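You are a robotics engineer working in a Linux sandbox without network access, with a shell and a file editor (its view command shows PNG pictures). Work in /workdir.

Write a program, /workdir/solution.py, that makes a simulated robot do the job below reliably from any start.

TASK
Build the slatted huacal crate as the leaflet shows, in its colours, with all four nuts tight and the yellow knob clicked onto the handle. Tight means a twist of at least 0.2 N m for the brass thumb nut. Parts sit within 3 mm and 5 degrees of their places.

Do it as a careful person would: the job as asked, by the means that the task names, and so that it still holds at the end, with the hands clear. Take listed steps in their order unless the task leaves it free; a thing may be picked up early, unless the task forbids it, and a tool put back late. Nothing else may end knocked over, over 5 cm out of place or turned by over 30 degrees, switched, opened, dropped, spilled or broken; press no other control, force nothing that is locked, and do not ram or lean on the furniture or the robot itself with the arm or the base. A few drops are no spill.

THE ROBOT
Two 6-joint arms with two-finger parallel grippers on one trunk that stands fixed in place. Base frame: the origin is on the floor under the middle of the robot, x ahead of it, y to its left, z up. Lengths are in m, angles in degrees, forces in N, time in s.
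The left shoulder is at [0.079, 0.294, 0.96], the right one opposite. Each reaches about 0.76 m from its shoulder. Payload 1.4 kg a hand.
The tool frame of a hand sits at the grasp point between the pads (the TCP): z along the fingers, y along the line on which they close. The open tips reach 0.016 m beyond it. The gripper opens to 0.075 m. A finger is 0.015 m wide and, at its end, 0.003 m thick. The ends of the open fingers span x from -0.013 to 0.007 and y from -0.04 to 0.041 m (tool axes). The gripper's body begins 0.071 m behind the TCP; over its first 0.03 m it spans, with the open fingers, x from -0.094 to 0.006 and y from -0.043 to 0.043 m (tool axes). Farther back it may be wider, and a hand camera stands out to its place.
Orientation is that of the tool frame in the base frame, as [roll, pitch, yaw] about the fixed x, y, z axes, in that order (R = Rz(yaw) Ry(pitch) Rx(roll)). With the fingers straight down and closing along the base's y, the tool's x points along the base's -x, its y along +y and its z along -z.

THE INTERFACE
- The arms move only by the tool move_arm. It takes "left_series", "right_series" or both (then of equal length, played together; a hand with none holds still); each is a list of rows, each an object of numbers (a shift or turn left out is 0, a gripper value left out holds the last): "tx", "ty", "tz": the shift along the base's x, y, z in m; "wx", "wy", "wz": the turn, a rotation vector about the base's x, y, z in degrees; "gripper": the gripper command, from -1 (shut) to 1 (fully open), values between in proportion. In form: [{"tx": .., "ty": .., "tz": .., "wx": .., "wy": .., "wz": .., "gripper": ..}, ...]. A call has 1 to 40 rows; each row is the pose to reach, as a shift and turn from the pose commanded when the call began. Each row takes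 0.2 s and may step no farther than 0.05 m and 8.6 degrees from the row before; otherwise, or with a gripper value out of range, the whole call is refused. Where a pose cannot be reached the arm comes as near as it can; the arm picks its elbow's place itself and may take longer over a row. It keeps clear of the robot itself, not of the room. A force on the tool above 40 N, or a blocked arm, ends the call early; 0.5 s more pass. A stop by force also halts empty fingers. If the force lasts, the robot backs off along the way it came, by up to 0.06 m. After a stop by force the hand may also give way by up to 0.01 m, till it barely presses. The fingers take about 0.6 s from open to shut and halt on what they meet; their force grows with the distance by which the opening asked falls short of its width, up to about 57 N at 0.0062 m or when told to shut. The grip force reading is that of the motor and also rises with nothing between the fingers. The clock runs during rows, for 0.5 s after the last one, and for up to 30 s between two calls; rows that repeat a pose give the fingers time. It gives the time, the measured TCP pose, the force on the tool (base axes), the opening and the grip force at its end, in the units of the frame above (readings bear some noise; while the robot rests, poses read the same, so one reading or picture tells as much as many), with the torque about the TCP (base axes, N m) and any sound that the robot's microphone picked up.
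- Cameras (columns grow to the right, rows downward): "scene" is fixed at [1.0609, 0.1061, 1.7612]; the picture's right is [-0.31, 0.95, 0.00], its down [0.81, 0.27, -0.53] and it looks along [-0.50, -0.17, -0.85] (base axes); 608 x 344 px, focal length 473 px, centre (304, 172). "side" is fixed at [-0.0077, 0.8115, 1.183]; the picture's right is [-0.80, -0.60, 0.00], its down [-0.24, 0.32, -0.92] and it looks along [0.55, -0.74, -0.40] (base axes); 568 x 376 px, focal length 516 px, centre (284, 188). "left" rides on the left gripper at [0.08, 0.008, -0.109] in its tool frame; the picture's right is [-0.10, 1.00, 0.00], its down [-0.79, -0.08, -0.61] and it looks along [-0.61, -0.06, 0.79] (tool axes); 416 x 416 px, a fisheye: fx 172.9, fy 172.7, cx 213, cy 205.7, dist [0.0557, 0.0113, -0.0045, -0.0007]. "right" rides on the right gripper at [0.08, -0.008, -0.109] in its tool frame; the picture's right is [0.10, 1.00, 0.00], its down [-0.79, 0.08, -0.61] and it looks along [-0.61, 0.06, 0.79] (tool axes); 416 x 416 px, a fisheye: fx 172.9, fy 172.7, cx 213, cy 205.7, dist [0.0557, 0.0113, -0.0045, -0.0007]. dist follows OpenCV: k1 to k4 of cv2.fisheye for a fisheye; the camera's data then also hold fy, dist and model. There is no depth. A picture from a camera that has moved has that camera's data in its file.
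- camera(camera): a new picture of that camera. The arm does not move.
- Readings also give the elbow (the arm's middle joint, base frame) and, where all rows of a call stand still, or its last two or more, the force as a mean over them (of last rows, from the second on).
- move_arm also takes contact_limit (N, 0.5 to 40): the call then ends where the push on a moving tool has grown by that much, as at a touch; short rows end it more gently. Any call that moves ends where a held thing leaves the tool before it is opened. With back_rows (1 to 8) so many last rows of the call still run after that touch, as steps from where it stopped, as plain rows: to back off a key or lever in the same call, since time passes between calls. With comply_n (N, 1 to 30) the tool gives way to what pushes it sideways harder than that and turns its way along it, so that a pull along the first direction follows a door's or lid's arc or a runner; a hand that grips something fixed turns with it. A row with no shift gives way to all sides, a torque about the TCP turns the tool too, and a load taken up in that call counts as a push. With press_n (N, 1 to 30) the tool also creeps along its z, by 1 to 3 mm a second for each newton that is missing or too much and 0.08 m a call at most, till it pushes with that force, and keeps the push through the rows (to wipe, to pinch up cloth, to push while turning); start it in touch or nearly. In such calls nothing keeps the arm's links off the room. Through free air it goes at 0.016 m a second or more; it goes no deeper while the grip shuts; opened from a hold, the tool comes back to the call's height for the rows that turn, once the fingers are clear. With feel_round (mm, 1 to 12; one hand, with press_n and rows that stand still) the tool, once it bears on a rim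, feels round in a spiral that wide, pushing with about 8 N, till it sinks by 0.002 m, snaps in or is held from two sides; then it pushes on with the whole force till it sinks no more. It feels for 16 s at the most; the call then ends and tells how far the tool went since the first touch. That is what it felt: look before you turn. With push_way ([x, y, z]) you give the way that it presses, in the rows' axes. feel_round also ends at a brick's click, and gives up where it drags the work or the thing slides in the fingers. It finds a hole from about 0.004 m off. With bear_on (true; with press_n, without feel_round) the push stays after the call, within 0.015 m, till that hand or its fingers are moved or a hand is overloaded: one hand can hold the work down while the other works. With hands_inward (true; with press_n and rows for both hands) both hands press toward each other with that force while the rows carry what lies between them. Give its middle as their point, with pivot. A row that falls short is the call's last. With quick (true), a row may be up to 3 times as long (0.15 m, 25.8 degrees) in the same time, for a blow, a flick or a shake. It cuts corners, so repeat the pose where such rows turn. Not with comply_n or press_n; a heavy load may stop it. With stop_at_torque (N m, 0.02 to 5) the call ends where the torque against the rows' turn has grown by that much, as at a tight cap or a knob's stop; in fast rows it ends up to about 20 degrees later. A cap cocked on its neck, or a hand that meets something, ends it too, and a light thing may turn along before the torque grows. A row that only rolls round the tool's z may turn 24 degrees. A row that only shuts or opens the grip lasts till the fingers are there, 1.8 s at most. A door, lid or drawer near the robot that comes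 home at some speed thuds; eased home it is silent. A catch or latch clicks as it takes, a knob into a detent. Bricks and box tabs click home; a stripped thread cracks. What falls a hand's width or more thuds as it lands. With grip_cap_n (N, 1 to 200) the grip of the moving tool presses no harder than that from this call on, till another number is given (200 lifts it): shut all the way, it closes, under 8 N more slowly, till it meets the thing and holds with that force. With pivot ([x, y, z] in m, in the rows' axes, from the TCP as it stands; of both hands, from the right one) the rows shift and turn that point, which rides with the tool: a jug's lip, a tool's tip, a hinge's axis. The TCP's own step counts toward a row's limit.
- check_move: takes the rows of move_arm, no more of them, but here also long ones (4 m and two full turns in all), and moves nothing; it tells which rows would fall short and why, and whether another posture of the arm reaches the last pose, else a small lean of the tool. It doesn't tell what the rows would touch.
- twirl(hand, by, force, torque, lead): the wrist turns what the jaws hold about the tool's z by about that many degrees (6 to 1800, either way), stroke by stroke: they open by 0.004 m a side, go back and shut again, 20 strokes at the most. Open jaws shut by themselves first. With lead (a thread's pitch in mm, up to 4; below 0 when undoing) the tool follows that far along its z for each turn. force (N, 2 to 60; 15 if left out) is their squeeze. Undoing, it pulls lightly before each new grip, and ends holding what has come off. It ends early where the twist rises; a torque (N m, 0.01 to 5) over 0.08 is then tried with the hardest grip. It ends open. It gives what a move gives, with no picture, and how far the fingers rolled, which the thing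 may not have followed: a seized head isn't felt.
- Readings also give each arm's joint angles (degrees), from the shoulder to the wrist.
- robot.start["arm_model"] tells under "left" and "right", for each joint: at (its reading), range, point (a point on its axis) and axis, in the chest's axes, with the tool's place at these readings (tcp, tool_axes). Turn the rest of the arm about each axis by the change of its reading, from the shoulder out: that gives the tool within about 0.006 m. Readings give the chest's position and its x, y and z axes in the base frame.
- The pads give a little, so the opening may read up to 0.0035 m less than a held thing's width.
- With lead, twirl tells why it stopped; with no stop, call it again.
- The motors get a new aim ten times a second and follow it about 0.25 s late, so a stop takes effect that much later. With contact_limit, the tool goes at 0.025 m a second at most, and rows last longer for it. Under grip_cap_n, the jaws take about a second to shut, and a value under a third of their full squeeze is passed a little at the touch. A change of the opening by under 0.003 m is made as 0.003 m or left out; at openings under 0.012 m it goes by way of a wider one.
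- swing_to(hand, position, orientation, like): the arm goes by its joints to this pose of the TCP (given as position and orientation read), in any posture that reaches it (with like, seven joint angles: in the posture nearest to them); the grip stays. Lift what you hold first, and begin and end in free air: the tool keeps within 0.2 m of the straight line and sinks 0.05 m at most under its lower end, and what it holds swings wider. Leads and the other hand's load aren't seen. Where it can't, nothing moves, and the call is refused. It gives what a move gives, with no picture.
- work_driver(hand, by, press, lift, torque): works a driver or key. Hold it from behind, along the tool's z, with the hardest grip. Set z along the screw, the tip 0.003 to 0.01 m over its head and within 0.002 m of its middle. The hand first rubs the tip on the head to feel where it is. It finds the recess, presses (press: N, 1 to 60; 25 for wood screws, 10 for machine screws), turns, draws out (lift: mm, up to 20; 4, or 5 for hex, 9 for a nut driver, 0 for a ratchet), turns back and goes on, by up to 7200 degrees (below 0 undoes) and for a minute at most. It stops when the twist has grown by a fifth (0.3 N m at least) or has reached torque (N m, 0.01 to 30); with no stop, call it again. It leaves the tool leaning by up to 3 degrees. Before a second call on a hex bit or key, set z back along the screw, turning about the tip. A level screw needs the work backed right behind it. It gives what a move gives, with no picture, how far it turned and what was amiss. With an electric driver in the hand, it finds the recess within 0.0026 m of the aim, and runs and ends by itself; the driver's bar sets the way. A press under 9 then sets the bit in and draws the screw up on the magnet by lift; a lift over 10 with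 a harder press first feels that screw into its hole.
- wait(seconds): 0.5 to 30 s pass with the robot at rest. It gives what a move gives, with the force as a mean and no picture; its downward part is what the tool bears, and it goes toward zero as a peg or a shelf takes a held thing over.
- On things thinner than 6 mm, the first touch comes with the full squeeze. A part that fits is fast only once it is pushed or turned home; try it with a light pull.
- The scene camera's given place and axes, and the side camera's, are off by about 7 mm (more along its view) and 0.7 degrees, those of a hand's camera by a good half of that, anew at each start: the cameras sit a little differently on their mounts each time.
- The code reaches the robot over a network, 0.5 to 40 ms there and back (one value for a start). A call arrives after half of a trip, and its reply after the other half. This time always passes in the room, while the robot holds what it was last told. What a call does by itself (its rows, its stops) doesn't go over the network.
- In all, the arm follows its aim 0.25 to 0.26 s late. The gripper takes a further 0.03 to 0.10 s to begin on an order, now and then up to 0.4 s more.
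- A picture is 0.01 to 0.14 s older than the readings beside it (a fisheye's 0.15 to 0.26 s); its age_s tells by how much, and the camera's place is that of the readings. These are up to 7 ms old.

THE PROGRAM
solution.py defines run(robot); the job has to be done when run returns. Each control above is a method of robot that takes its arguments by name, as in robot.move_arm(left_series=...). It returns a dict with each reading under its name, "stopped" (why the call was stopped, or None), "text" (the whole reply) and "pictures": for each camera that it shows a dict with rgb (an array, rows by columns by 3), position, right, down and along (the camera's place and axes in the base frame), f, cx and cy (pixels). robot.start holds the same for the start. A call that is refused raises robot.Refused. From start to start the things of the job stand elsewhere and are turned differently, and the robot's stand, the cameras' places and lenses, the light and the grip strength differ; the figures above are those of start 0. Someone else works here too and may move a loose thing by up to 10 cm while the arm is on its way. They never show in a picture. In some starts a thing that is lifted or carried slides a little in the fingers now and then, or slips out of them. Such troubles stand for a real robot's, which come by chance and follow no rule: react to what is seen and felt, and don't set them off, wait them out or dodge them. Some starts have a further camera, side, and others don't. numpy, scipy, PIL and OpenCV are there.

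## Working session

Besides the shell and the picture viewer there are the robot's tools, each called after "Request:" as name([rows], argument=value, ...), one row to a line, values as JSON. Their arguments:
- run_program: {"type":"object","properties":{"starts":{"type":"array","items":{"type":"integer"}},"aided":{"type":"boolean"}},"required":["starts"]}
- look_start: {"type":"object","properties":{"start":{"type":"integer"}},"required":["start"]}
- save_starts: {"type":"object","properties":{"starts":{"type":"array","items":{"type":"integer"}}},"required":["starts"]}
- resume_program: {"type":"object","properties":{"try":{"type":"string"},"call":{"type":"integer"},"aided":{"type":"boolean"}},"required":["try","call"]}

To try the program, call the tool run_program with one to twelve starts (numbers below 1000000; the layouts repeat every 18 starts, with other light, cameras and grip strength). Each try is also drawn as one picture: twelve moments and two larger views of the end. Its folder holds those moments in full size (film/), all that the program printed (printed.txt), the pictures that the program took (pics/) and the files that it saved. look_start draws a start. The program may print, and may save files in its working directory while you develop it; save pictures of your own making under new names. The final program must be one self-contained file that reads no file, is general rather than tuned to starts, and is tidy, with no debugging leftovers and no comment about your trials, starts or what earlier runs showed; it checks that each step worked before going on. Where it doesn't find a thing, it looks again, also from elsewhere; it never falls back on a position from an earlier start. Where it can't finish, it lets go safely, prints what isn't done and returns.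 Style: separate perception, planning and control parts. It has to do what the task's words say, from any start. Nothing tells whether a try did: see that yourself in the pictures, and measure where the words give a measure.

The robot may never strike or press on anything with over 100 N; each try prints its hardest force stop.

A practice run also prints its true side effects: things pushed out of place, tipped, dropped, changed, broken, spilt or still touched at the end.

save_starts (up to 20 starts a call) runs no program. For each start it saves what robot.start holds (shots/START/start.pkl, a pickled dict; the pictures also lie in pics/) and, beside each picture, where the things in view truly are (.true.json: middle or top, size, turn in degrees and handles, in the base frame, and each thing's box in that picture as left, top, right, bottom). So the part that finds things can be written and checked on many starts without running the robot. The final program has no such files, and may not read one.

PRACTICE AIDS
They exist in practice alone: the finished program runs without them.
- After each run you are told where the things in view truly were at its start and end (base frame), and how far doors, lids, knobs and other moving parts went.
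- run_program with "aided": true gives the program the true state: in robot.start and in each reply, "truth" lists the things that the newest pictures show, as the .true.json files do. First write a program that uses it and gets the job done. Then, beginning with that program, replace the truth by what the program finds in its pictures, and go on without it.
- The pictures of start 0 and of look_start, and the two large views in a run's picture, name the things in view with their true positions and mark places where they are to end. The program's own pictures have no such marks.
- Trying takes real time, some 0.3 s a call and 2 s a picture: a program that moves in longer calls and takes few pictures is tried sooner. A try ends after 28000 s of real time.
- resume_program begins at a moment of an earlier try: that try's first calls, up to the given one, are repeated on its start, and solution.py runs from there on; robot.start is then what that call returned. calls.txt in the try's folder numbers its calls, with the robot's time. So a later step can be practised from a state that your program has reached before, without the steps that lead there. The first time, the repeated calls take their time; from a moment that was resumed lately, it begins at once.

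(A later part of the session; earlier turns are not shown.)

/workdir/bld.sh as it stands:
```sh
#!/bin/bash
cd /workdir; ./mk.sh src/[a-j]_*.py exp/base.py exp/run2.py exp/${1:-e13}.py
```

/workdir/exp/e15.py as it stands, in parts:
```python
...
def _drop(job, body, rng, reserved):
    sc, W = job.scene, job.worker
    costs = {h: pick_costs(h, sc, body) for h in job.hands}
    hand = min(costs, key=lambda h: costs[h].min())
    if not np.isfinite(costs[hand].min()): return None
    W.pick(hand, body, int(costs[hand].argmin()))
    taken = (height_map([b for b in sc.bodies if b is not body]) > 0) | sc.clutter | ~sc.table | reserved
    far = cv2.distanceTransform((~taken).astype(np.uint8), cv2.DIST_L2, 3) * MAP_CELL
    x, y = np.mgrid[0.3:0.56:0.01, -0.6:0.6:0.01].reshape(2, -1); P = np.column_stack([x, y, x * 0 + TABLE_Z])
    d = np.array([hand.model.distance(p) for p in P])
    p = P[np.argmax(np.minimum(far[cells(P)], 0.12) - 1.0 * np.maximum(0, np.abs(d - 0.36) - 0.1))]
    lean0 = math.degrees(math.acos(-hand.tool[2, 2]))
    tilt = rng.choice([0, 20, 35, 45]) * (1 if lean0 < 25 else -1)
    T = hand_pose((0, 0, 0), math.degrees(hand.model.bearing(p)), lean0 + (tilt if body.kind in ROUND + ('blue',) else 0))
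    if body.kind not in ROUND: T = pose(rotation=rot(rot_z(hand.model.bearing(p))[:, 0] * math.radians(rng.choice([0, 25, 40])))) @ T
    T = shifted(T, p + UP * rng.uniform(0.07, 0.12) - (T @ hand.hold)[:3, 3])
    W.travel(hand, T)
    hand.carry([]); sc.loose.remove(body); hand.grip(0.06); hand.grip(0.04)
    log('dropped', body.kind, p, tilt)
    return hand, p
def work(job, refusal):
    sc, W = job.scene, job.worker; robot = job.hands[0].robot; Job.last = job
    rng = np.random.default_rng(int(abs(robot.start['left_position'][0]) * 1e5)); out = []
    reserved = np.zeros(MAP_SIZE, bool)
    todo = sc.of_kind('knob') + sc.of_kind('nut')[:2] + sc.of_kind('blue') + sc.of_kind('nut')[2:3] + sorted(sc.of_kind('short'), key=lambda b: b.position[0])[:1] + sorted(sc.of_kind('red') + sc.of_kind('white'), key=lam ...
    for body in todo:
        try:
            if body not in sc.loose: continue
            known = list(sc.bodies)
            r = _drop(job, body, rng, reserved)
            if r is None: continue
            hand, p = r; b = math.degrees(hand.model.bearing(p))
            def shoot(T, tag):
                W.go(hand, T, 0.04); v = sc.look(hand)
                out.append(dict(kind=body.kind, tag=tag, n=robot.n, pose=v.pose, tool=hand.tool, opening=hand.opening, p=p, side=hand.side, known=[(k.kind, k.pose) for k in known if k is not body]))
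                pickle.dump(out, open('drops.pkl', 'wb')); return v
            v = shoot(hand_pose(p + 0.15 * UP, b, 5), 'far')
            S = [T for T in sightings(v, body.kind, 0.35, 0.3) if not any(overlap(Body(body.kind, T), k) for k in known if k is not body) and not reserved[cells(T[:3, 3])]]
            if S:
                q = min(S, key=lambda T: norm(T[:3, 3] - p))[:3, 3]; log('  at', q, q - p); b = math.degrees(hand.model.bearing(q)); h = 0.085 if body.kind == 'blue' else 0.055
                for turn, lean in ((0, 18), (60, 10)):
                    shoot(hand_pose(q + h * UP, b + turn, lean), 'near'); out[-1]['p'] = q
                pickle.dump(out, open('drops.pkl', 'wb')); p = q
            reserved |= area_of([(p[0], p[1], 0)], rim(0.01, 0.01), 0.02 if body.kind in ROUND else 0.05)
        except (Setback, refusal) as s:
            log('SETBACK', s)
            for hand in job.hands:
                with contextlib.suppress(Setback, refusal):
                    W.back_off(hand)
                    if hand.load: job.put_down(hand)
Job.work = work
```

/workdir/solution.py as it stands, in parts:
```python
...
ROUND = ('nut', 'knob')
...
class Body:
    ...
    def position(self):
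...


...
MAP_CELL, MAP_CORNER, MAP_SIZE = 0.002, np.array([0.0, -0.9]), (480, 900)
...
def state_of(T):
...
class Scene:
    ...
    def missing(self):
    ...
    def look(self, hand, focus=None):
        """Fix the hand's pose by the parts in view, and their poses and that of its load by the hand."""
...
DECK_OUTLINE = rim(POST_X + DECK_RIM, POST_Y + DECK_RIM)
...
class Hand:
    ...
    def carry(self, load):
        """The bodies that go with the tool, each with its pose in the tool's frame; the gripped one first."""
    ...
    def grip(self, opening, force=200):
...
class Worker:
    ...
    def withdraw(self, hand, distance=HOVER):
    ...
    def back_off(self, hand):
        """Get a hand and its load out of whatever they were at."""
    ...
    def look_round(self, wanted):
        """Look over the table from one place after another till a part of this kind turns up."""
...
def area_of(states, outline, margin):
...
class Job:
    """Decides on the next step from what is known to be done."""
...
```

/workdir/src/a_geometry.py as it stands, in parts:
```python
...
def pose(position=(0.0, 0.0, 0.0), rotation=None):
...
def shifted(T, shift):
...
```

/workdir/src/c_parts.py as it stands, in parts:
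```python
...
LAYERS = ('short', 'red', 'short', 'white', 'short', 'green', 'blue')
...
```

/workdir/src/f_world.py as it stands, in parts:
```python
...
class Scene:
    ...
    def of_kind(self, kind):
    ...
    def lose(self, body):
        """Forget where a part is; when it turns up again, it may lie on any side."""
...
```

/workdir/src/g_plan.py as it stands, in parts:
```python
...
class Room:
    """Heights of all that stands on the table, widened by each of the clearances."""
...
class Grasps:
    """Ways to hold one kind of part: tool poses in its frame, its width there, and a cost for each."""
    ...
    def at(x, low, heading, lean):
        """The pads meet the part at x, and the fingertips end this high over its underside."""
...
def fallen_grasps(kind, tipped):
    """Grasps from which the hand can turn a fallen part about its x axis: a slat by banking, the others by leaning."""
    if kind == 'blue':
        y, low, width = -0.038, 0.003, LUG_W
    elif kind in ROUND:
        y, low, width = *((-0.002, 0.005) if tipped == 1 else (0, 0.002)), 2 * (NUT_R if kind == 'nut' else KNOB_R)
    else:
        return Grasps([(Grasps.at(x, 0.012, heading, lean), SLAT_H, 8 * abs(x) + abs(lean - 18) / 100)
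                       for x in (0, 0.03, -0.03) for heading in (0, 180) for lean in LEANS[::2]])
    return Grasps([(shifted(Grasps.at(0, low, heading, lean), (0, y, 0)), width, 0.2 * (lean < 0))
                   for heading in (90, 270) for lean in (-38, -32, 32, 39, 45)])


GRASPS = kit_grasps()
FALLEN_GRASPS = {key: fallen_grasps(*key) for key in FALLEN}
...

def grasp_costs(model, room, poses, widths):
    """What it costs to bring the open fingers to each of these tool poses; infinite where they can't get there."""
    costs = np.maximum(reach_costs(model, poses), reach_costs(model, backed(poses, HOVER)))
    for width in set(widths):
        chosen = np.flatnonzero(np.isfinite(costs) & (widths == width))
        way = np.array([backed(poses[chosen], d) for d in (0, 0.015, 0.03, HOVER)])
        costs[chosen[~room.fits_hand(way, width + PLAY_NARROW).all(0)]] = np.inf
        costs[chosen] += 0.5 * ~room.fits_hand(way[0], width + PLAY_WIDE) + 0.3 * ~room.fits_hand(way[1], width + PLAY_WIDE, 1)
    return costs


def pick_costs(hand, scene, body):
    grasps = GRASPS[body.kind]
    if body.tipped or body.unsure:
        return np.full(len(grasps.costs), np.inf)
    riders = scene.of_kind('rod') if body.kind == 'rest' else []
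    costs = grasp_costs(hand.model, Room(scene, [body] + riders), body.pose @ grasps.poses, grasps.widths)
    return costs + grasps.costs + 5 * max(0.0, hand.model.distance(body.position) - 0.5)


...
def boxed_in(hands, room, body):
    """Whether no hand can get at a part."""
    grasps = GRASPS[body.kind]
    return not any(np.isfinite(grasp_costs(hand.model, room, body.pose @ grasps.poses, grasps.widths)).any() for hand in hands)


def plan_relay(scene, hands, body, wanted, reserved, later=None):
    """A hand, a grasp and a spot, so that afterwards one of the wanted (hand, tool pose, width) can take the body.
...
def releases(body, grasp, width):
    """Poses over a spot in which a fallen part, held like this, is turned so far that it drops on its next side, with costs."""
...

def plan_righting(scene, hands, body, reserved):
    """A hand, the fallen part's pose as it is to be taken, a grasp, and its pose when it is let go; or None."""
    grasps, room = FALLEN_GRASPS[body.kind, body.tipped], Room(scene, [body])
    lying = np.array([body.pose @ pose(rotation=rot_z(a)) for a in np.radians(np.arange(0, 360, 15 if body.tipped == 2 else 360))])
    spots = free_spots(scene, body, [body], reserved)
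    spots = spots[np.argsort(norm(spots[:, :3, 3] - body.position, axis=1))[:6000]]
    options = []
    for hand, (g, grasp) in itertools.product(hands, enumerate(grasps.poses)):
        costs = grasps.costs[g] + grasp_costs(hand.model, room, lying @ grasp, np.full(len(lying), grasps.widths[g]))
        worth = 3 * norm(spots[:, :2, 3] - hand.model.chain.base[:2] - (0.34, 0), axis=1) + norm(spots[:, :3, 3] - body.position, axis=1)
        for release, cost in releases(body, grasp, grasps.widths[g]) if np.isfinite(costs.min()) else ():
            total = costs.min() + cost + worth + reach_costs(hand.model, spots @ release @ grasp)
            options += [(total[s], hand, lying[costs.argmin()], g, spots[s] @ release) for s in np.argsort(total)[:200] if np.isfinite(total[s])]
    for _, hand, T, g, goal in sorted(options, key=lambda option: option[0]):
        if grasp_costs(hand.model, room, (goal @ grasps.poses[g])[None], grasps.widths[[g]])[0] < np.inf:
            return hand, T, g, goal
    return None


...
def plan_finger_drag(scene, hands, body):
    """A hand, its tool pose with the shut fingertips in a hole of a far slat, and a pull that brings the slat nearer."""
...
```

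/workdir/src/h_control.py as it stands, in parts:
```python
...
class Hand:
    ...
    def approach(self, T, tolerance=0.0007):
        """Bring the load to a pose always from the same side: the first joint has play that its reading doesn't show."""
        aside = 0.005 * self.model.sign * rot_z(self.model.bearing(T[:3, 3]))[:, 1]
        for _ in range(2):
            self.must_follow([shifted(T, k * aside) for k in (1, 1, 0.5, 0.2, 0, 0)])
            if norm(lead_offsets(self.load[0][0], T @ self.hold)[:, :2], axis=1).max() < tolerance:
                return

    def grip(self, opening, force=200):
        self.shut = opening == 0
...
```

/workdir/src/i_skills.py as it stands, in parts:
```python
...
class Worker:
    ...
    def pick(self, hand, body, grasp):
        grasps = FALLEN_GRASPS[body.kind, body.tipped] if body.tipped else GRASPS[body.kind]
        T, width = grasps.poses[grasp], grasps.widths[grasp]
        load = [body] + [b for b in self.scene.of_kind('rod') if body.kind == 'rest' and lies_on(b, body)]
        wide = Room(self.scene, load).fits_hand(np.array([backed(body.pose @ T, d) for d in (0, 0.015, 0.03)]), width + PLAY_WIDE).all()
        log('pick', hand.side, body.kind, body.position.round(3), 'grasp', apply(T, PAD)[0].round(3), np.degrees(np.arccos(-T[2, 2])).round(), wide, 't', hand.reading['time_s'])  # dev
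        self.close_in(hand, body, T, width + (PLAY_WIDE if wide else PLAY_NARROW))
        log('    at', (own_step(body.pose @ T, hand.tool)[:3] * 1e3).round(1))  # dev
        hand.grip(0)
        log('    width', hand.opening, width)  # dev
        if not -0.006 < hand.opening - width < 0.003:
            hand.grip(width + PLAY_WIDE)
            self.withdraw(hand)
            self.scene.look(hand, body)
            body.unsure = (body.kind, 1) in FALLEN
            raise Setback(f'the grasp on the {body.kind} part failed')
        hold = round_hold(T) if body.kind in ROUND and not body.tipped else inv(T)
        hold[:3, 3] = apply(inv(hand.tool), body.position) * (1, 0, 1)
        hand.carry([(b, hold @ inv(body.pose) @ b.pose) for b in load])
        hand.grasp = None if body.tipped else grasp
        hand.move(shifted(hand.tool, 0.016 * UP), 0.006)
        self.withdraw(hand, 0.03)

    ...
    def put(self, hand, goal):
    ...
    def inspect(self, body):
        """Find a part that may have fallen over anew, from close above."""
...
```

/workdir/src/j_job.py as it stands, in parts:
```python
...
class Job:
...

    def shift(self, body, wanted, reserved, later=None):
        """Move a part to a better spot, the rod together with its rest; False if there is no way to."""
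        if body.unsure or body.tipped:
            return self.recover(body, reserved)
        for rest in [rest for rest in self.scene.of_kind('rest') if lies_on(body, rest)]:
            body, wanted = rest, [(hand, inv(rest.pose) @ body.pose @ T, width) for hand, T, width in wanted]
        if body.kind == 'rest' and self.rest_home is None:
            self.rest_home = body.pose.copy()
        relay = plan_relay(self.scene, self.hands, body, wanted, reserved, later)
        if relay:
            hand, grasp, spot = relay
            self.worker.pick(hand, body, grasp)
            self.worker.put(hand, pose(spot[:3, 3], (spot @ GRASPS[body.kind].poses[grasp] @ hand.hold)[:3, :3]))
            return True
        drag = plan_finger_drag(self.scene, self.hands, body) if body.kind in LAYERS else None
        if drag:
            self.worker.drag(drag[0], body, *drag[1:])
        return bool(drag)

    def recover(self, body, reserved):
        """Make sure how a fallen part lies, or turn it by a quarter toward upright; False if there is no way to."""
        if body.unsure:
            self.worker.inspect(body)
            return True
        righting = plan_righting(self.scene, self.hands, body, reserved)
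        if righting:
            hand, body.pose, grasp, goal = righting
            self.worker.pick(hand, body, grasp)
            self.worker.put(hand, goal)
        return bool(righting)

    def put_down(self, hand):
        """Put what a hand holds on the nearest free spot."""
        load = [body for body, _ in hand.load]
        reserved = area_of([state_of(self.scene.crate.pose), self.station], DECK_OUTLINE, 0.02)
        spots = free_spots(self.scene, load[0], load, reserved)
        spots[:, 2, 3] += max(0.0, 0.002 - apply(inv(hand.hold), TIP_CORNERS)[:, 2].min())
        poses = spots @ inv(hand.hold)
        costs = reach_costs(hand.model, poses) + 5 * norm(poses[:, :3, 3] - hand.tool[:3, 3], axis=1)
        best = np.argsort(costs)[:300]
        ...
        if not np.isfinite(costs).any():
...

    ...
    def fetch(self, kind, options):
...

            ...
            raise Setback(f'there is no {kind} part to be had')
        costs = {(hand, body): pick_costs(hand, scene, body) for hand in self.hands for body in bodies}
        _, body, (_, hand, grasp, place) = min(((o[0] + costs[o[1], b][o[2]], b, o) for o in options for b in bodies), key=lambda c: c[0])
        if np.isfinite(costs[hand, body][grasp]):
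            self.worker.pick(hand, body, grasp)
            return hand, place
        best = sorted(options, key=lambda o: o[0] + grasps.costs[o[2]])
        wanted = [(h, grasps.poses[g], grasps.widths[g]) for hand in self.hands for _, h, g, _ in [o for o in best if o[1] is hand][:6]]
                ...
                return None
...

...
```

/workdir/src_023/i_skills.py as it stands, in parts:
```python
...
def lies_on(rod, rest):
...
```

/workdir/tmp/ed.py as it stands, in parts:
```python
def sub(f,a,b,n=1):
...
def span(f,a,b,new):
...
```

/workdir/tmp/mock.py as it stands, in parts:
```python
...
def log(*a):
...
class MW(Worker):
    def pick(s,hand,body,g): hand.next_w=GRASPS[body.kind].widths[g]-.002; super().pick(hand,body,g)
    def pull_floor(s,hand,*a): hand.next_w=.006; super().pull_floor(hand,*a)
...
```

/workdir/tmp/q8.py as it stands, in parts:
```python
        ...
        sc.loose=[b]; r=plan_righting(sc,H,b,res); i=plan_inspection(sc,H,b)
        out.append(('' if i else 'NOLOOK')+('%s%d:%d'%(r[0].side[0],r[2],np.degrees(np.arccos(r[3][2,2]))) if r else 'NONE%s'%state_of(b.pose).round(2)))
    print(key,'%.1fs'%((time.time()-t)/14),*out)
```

```bash
cd /workdir; cat > tmp/p1.py <<'EOF'
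exec(open('/workdir/tmp/ed.py').read())
sub('g_plan.py','''    return Grasps([(shifted(Grasps.at(0, low, heading, lean), (0, y, 0)), width, 0.2 * (lean < 0))
                   for heading in (90, 270) for lean in (-38, -32, 32, 39, 45)])
''','''    return Grasps([(shifted(Grasps.at(0, low, heading, lean), (0, y, 0)), width, abs(lean - 15) / 200)
                   for heading in (90, 270) for lean in (-38, -32, 0, 18, 32, 39, 45)])
''')
sub('g_plan.py','''def grasp_costs(''','''def grasps_of(body):
    return FALLEN_GRASPS[body.kind, body.tipped] if body.tipped else GRASPS[body.kind]


def grasp_costs(''')
sub('g_plan.py','''    grasps = GRASPS[body.kind]
    if body.tipped or body.unsure:
        return np.full(len(grasps.costs), np.inf)
    riders =''','''    grasps = grasps_of(body)
    riders =''')
sub('g_plan.py','''    """Whether no hand can get at a part."""
    grasps = GRASPS[body.kind]''','''    """Whether no hand can get at a part."""
    grasps = grasps_of(body)''')
sub('g_plan.py','''    grasps = GRASPS[body.kind]
    moved =''','''    grasps = grasps_of(body)
    moved =''')
sub('g_plan.py',"grasps, room = FALLEN_GRASPS[body.kind, body.tipped], Room(scene, [body])","grasps, room = grasps_of(body), Room(scene, [body])")
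sub('g_plan.py','''def plan_righting(''','''def righting_takers(hands, body):
    """The hands, tool poses and widths with which a fallen part can be turned."""
    grasps = grasps_of(body)
    return [(hand, T, width) for hand in hands for T, width in zip(grasps.poses, grasps.widths) if any(releases(body, T, width))]


def plan_righting(''')
sub('i_skills.py','''        grasps = FALLEN_GRASPS[body.kind, body.tipped] if body.tipped else GRASPS[body.kind]
        T, width = grasps.poses[grasp], grasps.widths[grasp]
''','''        T, width = grasps_of(body).poses[grasp], grasps_of(body).widths[grasp]
''')
span('j_job.py','    def shift(','    def put_down(','''    def shift(self, body, wanted, reserved, later=None):
        """Move a part to a better spot, the rod together with its rest, or set a fallen one up; False if there is no way to."""
        if body.unsure:
            self.worker.inspect(body)
            return True
        if body.tipped:
            if self.set_up(body, reserved):
                return True
            wanted = righting_takers(self.hands, body)
        for rest in [rest for rest in self.scene.of_kind('rest') if lies_on(body, rest)]:
            body, wanted = rest, [(hand, inv(rest.pose) @ body.pose @ T, width) for hand, T, width in wanted]
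        if body.kind == 'rest' and self.rest_home is None:
            self.rest_home = body.pose.copy()
        relay = plan_relay(self.scene, self.hands, body, wanted, reserved, later)
        if relay:
            hand, grasp, spot = relay
            self.worker.pick(hand, body, grasp)
            self.worker.put(hand, pose(spot[:3, 3], (spot @ grasps_of(body).poses[grasp] @ hand.hold)[:3, :3]))
            return True
        drag = plan_finger_drag(self.scene, self.hands, body) if body.kind in LAYERS and not body.tipped else None
        if drag:
            self.worker.drag(drag[0], body, *drag[1:])
        return bool(drag)

    def set_up(self, body, reserved):
        """Turn a fallen part by a quarter toward upright; False if no hand can do that where it lies."""
        righting = plan_righting(self.scene, self.hands, body, reserved)
        if righting:
            hand, body.pose, grasp, goal = righting
            self.worker.pick(hand, body, grasp)
            self.worker.put(hand, goal)
        return bool(righting)

''')
sub('j_job.py','''        costs = {(hand, body): pick_costs(hand, scene, body) for hand in self.hands for body in bodies}
        _, body, (_, hand, grasp, place) = min(((o[0] + costs[o[1], b][o[2]], b, o) for o in options for b in bodies), key=lambda c: c[0])
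        if np.isfinite(costs[hand, body][grasp]):
            self.worker.pick(hand, body, grasp)
            return hand, place
''','''        upright = [body for body in bodies if not (body.tipped or body.unsure)]
        costs = {(hand, body): pick_costs(hand, scene, body) for hand in self.hands for body in upright}
        picks = [(cost + costs[hand, body][g], hand, body, g, place) for cost, hand, g, place in options for body in upright]
        cost, *pick = min(picks, key=lambda p: p[0], default=[np.inf])
        if np.isfinite(cost):
            self.worker.pick(*pick[:3])
            return pick[0], pick[3]
''')
EOF
python3 tmp/p1.py; sed -i 's/hand.next_w=GRASPS\[body.kind\].widths/hand.next_w=grasps_of(body).widths/' tmp/mock.py; python3 - <<'EOF'
s=open('/workdir/tmp/q8.py').read()
s=s.replace("        out.append(","""        pre=''
        for _ in range(2):
          if not r:
            q=plan_relay(sc,H,b,righting_takers(H,b),res); pre+='~' if q else '!'
            if q: b.pose=q[2]; r=plan_righting(sc,H,b,res)
        out.append(pre+""")
open('/workdir/tmp/q8.py','w').write(s)
EOF
time python3 tmp/q8.py
```

```text
('nut', 1) 0.5s ~l8:83 ~r8:83 l6:83 l7:83 l8:83 r8:83 ~r8:83 l6:83 r8:83 r6:83 ~l6:83 !!NONE[0.26 0.03 2.89] r6:83 ~l6:83
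('nut', 2) 0.2s r6:83 r6:83 l6:83 r6:83 l6:83 r6:83 r6:83 l1:83 l6:83 l6:83 r6:83 r6:83 r6:83 l6:83
('knob', 1) 0.7s !!NONE[ 0.57  0.13 -1.18] ~r8:83 ~r6:83 ~r8:83 l6:83 r8:83 ~r6:83 l6:83 ~l8:83 !!NONE[0.51 0.   0.49] ~r8:83 ~l8:83 !!NONE[0.53 0.03 0.94] ~r8:83
('blue', 1) 0.5s r4:83 r4:83 l4:83 ~l8:83 !!NONE[ 0.53 -0.06  1.32] ~r8:83 r4:83 l4:83 ~l8:83 l4:83 l4:83 ~l8:83 !!NONE[ 0.54  0.03 -2.43] r4:83
('red', 1) 0.4s r1:59 l6:59 l1:59 r1:59 r1:59 r1:59 r1:59 r1:59 l6:59 r2:59 l2:59 l1:59 l5:59 r1:59
('short', 1) 0.3s l3:52 r5:59 l6:59 r5:59 r5:59 r0:59 r1:59 r5:59 r5:59 l5:59 l14:59 r1:59 l5:59 r6:59
real	0m38.057s
user	0m37.279s
sys	0m0.744s
```

```bash
cd /workdir; python3 - <<'EOF'
s=open('exp/e15.py').read()
head=s[:s.index('def work(job')]
head=head.replace("rng.choice([0, 20, 35, 45]) * (1 if lean0 < 25 else -1)","rng.choice([35, 45]) * (1 if lean0 < 25 else -1)")
head=head.replace("rng.choice([0, 25, 40])","rng.choice([45, 50])")
head=head.replace("rng.uniform(0.07, 0.12)","(rng.uniform(0.07, 0.12) if body.kind in ROUND else 0.035)")
head=head.replace("hand.carry([]); sc.loose.remove(body); hand.grip(0.06); hand.grip(0.04)","hand.carry([]); sc.lose(body); hand.grip(0.05); W.withdraw(hand); hand.grip(0.04); sc.look(hand)")
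open('exp/e16.py','w').write(head+'''def work(job, refusal):
    sc, W = job.scene, job.worker; robot = job.hands[0].robot; Job.last = job
    rng = np.random.default_rng(int(abs(robot.start['left_position'][0]) * 1e5)); out = []
    reserved = np.zeros(MAP_SIZE, bool)
    todo = sc.of_kind('nut')[:1] + sc.of_kind('blue')[:1] + sc.of_kind('knob') + sorted(sc.of_kind('short') + sc.of_kind('red'), key=lambda b: b.position[0])[:1] + sc.of_kind('nut')[1:2]
    for body in todo:
        if body not in sc.loose or body.kind in sc.missing(): continue
        known = list(sc.bodies); story = []
        for k in range(9):
            try:
                if k == 0:
                    if _drop(job, body, rng, reserved) is None: break
                    continue
                for hand in job.hands:
                    if hand.load: job.put_down(hand)
                if body.kind in sc.missing(): story.append('round'); W.look_round(body.kind)
                new = [b for b in sc.of_kind(body.kind) if b not in known]
                if not new: story.append('MISSING'); break
                b = new[0]; story.append('?' * int(b.unsure) + str(b.tipped))
                if not (b.unsure or b.tipped):
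                    W.inspect(b); b = [b for b in sc.of_kind(body.kind) if b not in known][0]; story.append('check%d' % b.tipped)
                    out.append((body.kind, robot.n, b.position.copy(), W.away[0].tool @ W.away[0].mount)); pickle.dump(out, open('ends.pkl', 'wb'))
                    if not b.tipped: break
                elif not job.shift(b, None, area_of([state_of(sc.crate.pose)], DECK_OUTLINE, 0.02)): story.append('NOWAY'); break
            except (Setback, refusal) as s:
                log('SETBACK', robot.n, s); story.append('S:' + str(s)[:30])
                for hand in job.hands:
                    with contextlib.suppress(Setback, refusal): W.back_off(hand)
        log('STORY', body.kind, story); print(body.kind, *story)
Job.work = work
''')
EOF
./bld.sh e16; python3 -m pyflakes solution.py 2>/dev/null | head; python3 -c "import ast;ast.parse(open('/workdir/solution.py').read())"; time python3 tmp/mock.py 2 7 12 | cut -c1-400
```

```text
2 cpu 18 robot 1227 r:rest(-70,18) >0.32,-0.62 l:green(5,18) >0.40,0.30 r:nut(0,0) >0.38,-0.30 r:nut(0,0) >0.38,-0.36 l:white(5,18) >0.42,0.40 l:red(5,25) >0.36,0.42 PULLl16 PULLl4 l:nut(0,0) >0.38,0.24 l:red(-5,18) >0.60,0.20 ##############N53 RUNl r:nut(0,18) NUTr52 RUNr r:nut(0,18) NUTr52 RUNr r:nut(0,39) NUTr38 RUNl HOLDr TIGHl TIGHl HOLDl TIGHr TIGHr r:rod(-114,32) RODr HOLDl r:knob(0,0) >0.5
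7 cpu 17 robot 1169 r:rest(70,18) >0.44,-0.42 l:nut(0,0) >0.44,0.28 l:white(-5,18) >0.32,0.32 r:nut(0,0) >0.34,-0.22 PULLr12 PULLl16 PULLl6 ##############r:nut(0,18) NUTr53 RUNr N52 RUNl N52 RUNl N52 RUNr HOLDr TIGHl TIGHl HOLDl TIGHr TIGHr r:rod(-114,32) RODr HOLDl r:knob(0,0) >0.46,-0.12 l:knob(0,30) KNOBl CRATEl0.20 r:rest(-70,18) >0.37,-0.05
12 cpu 17 robot 1125 r:rest(-70,18) >0.62,-0.22 l:short(0,18) >0.36,0.32 l:nut(0,0) >0.44,0.36 l:nut(0,39) >0.34,0.38 PULLr16 PULLl12 PULLl2 #########DRAGl-short12 #####N53 RUNl N53 RUNl N53 RUNr l:nut(0,32) NUTl32 RUNr HOLDr TIGHl TIGHl HOLDl TIGHr TIGHr r:rod(-114,32) RODr HOLDl l:knob(0,38) KNOBl CRATEl0.24 r:rest(-70,18) >0.42,-0.00
real	0m52.257s
user	0m51.697s
sys	0m0.536s
```

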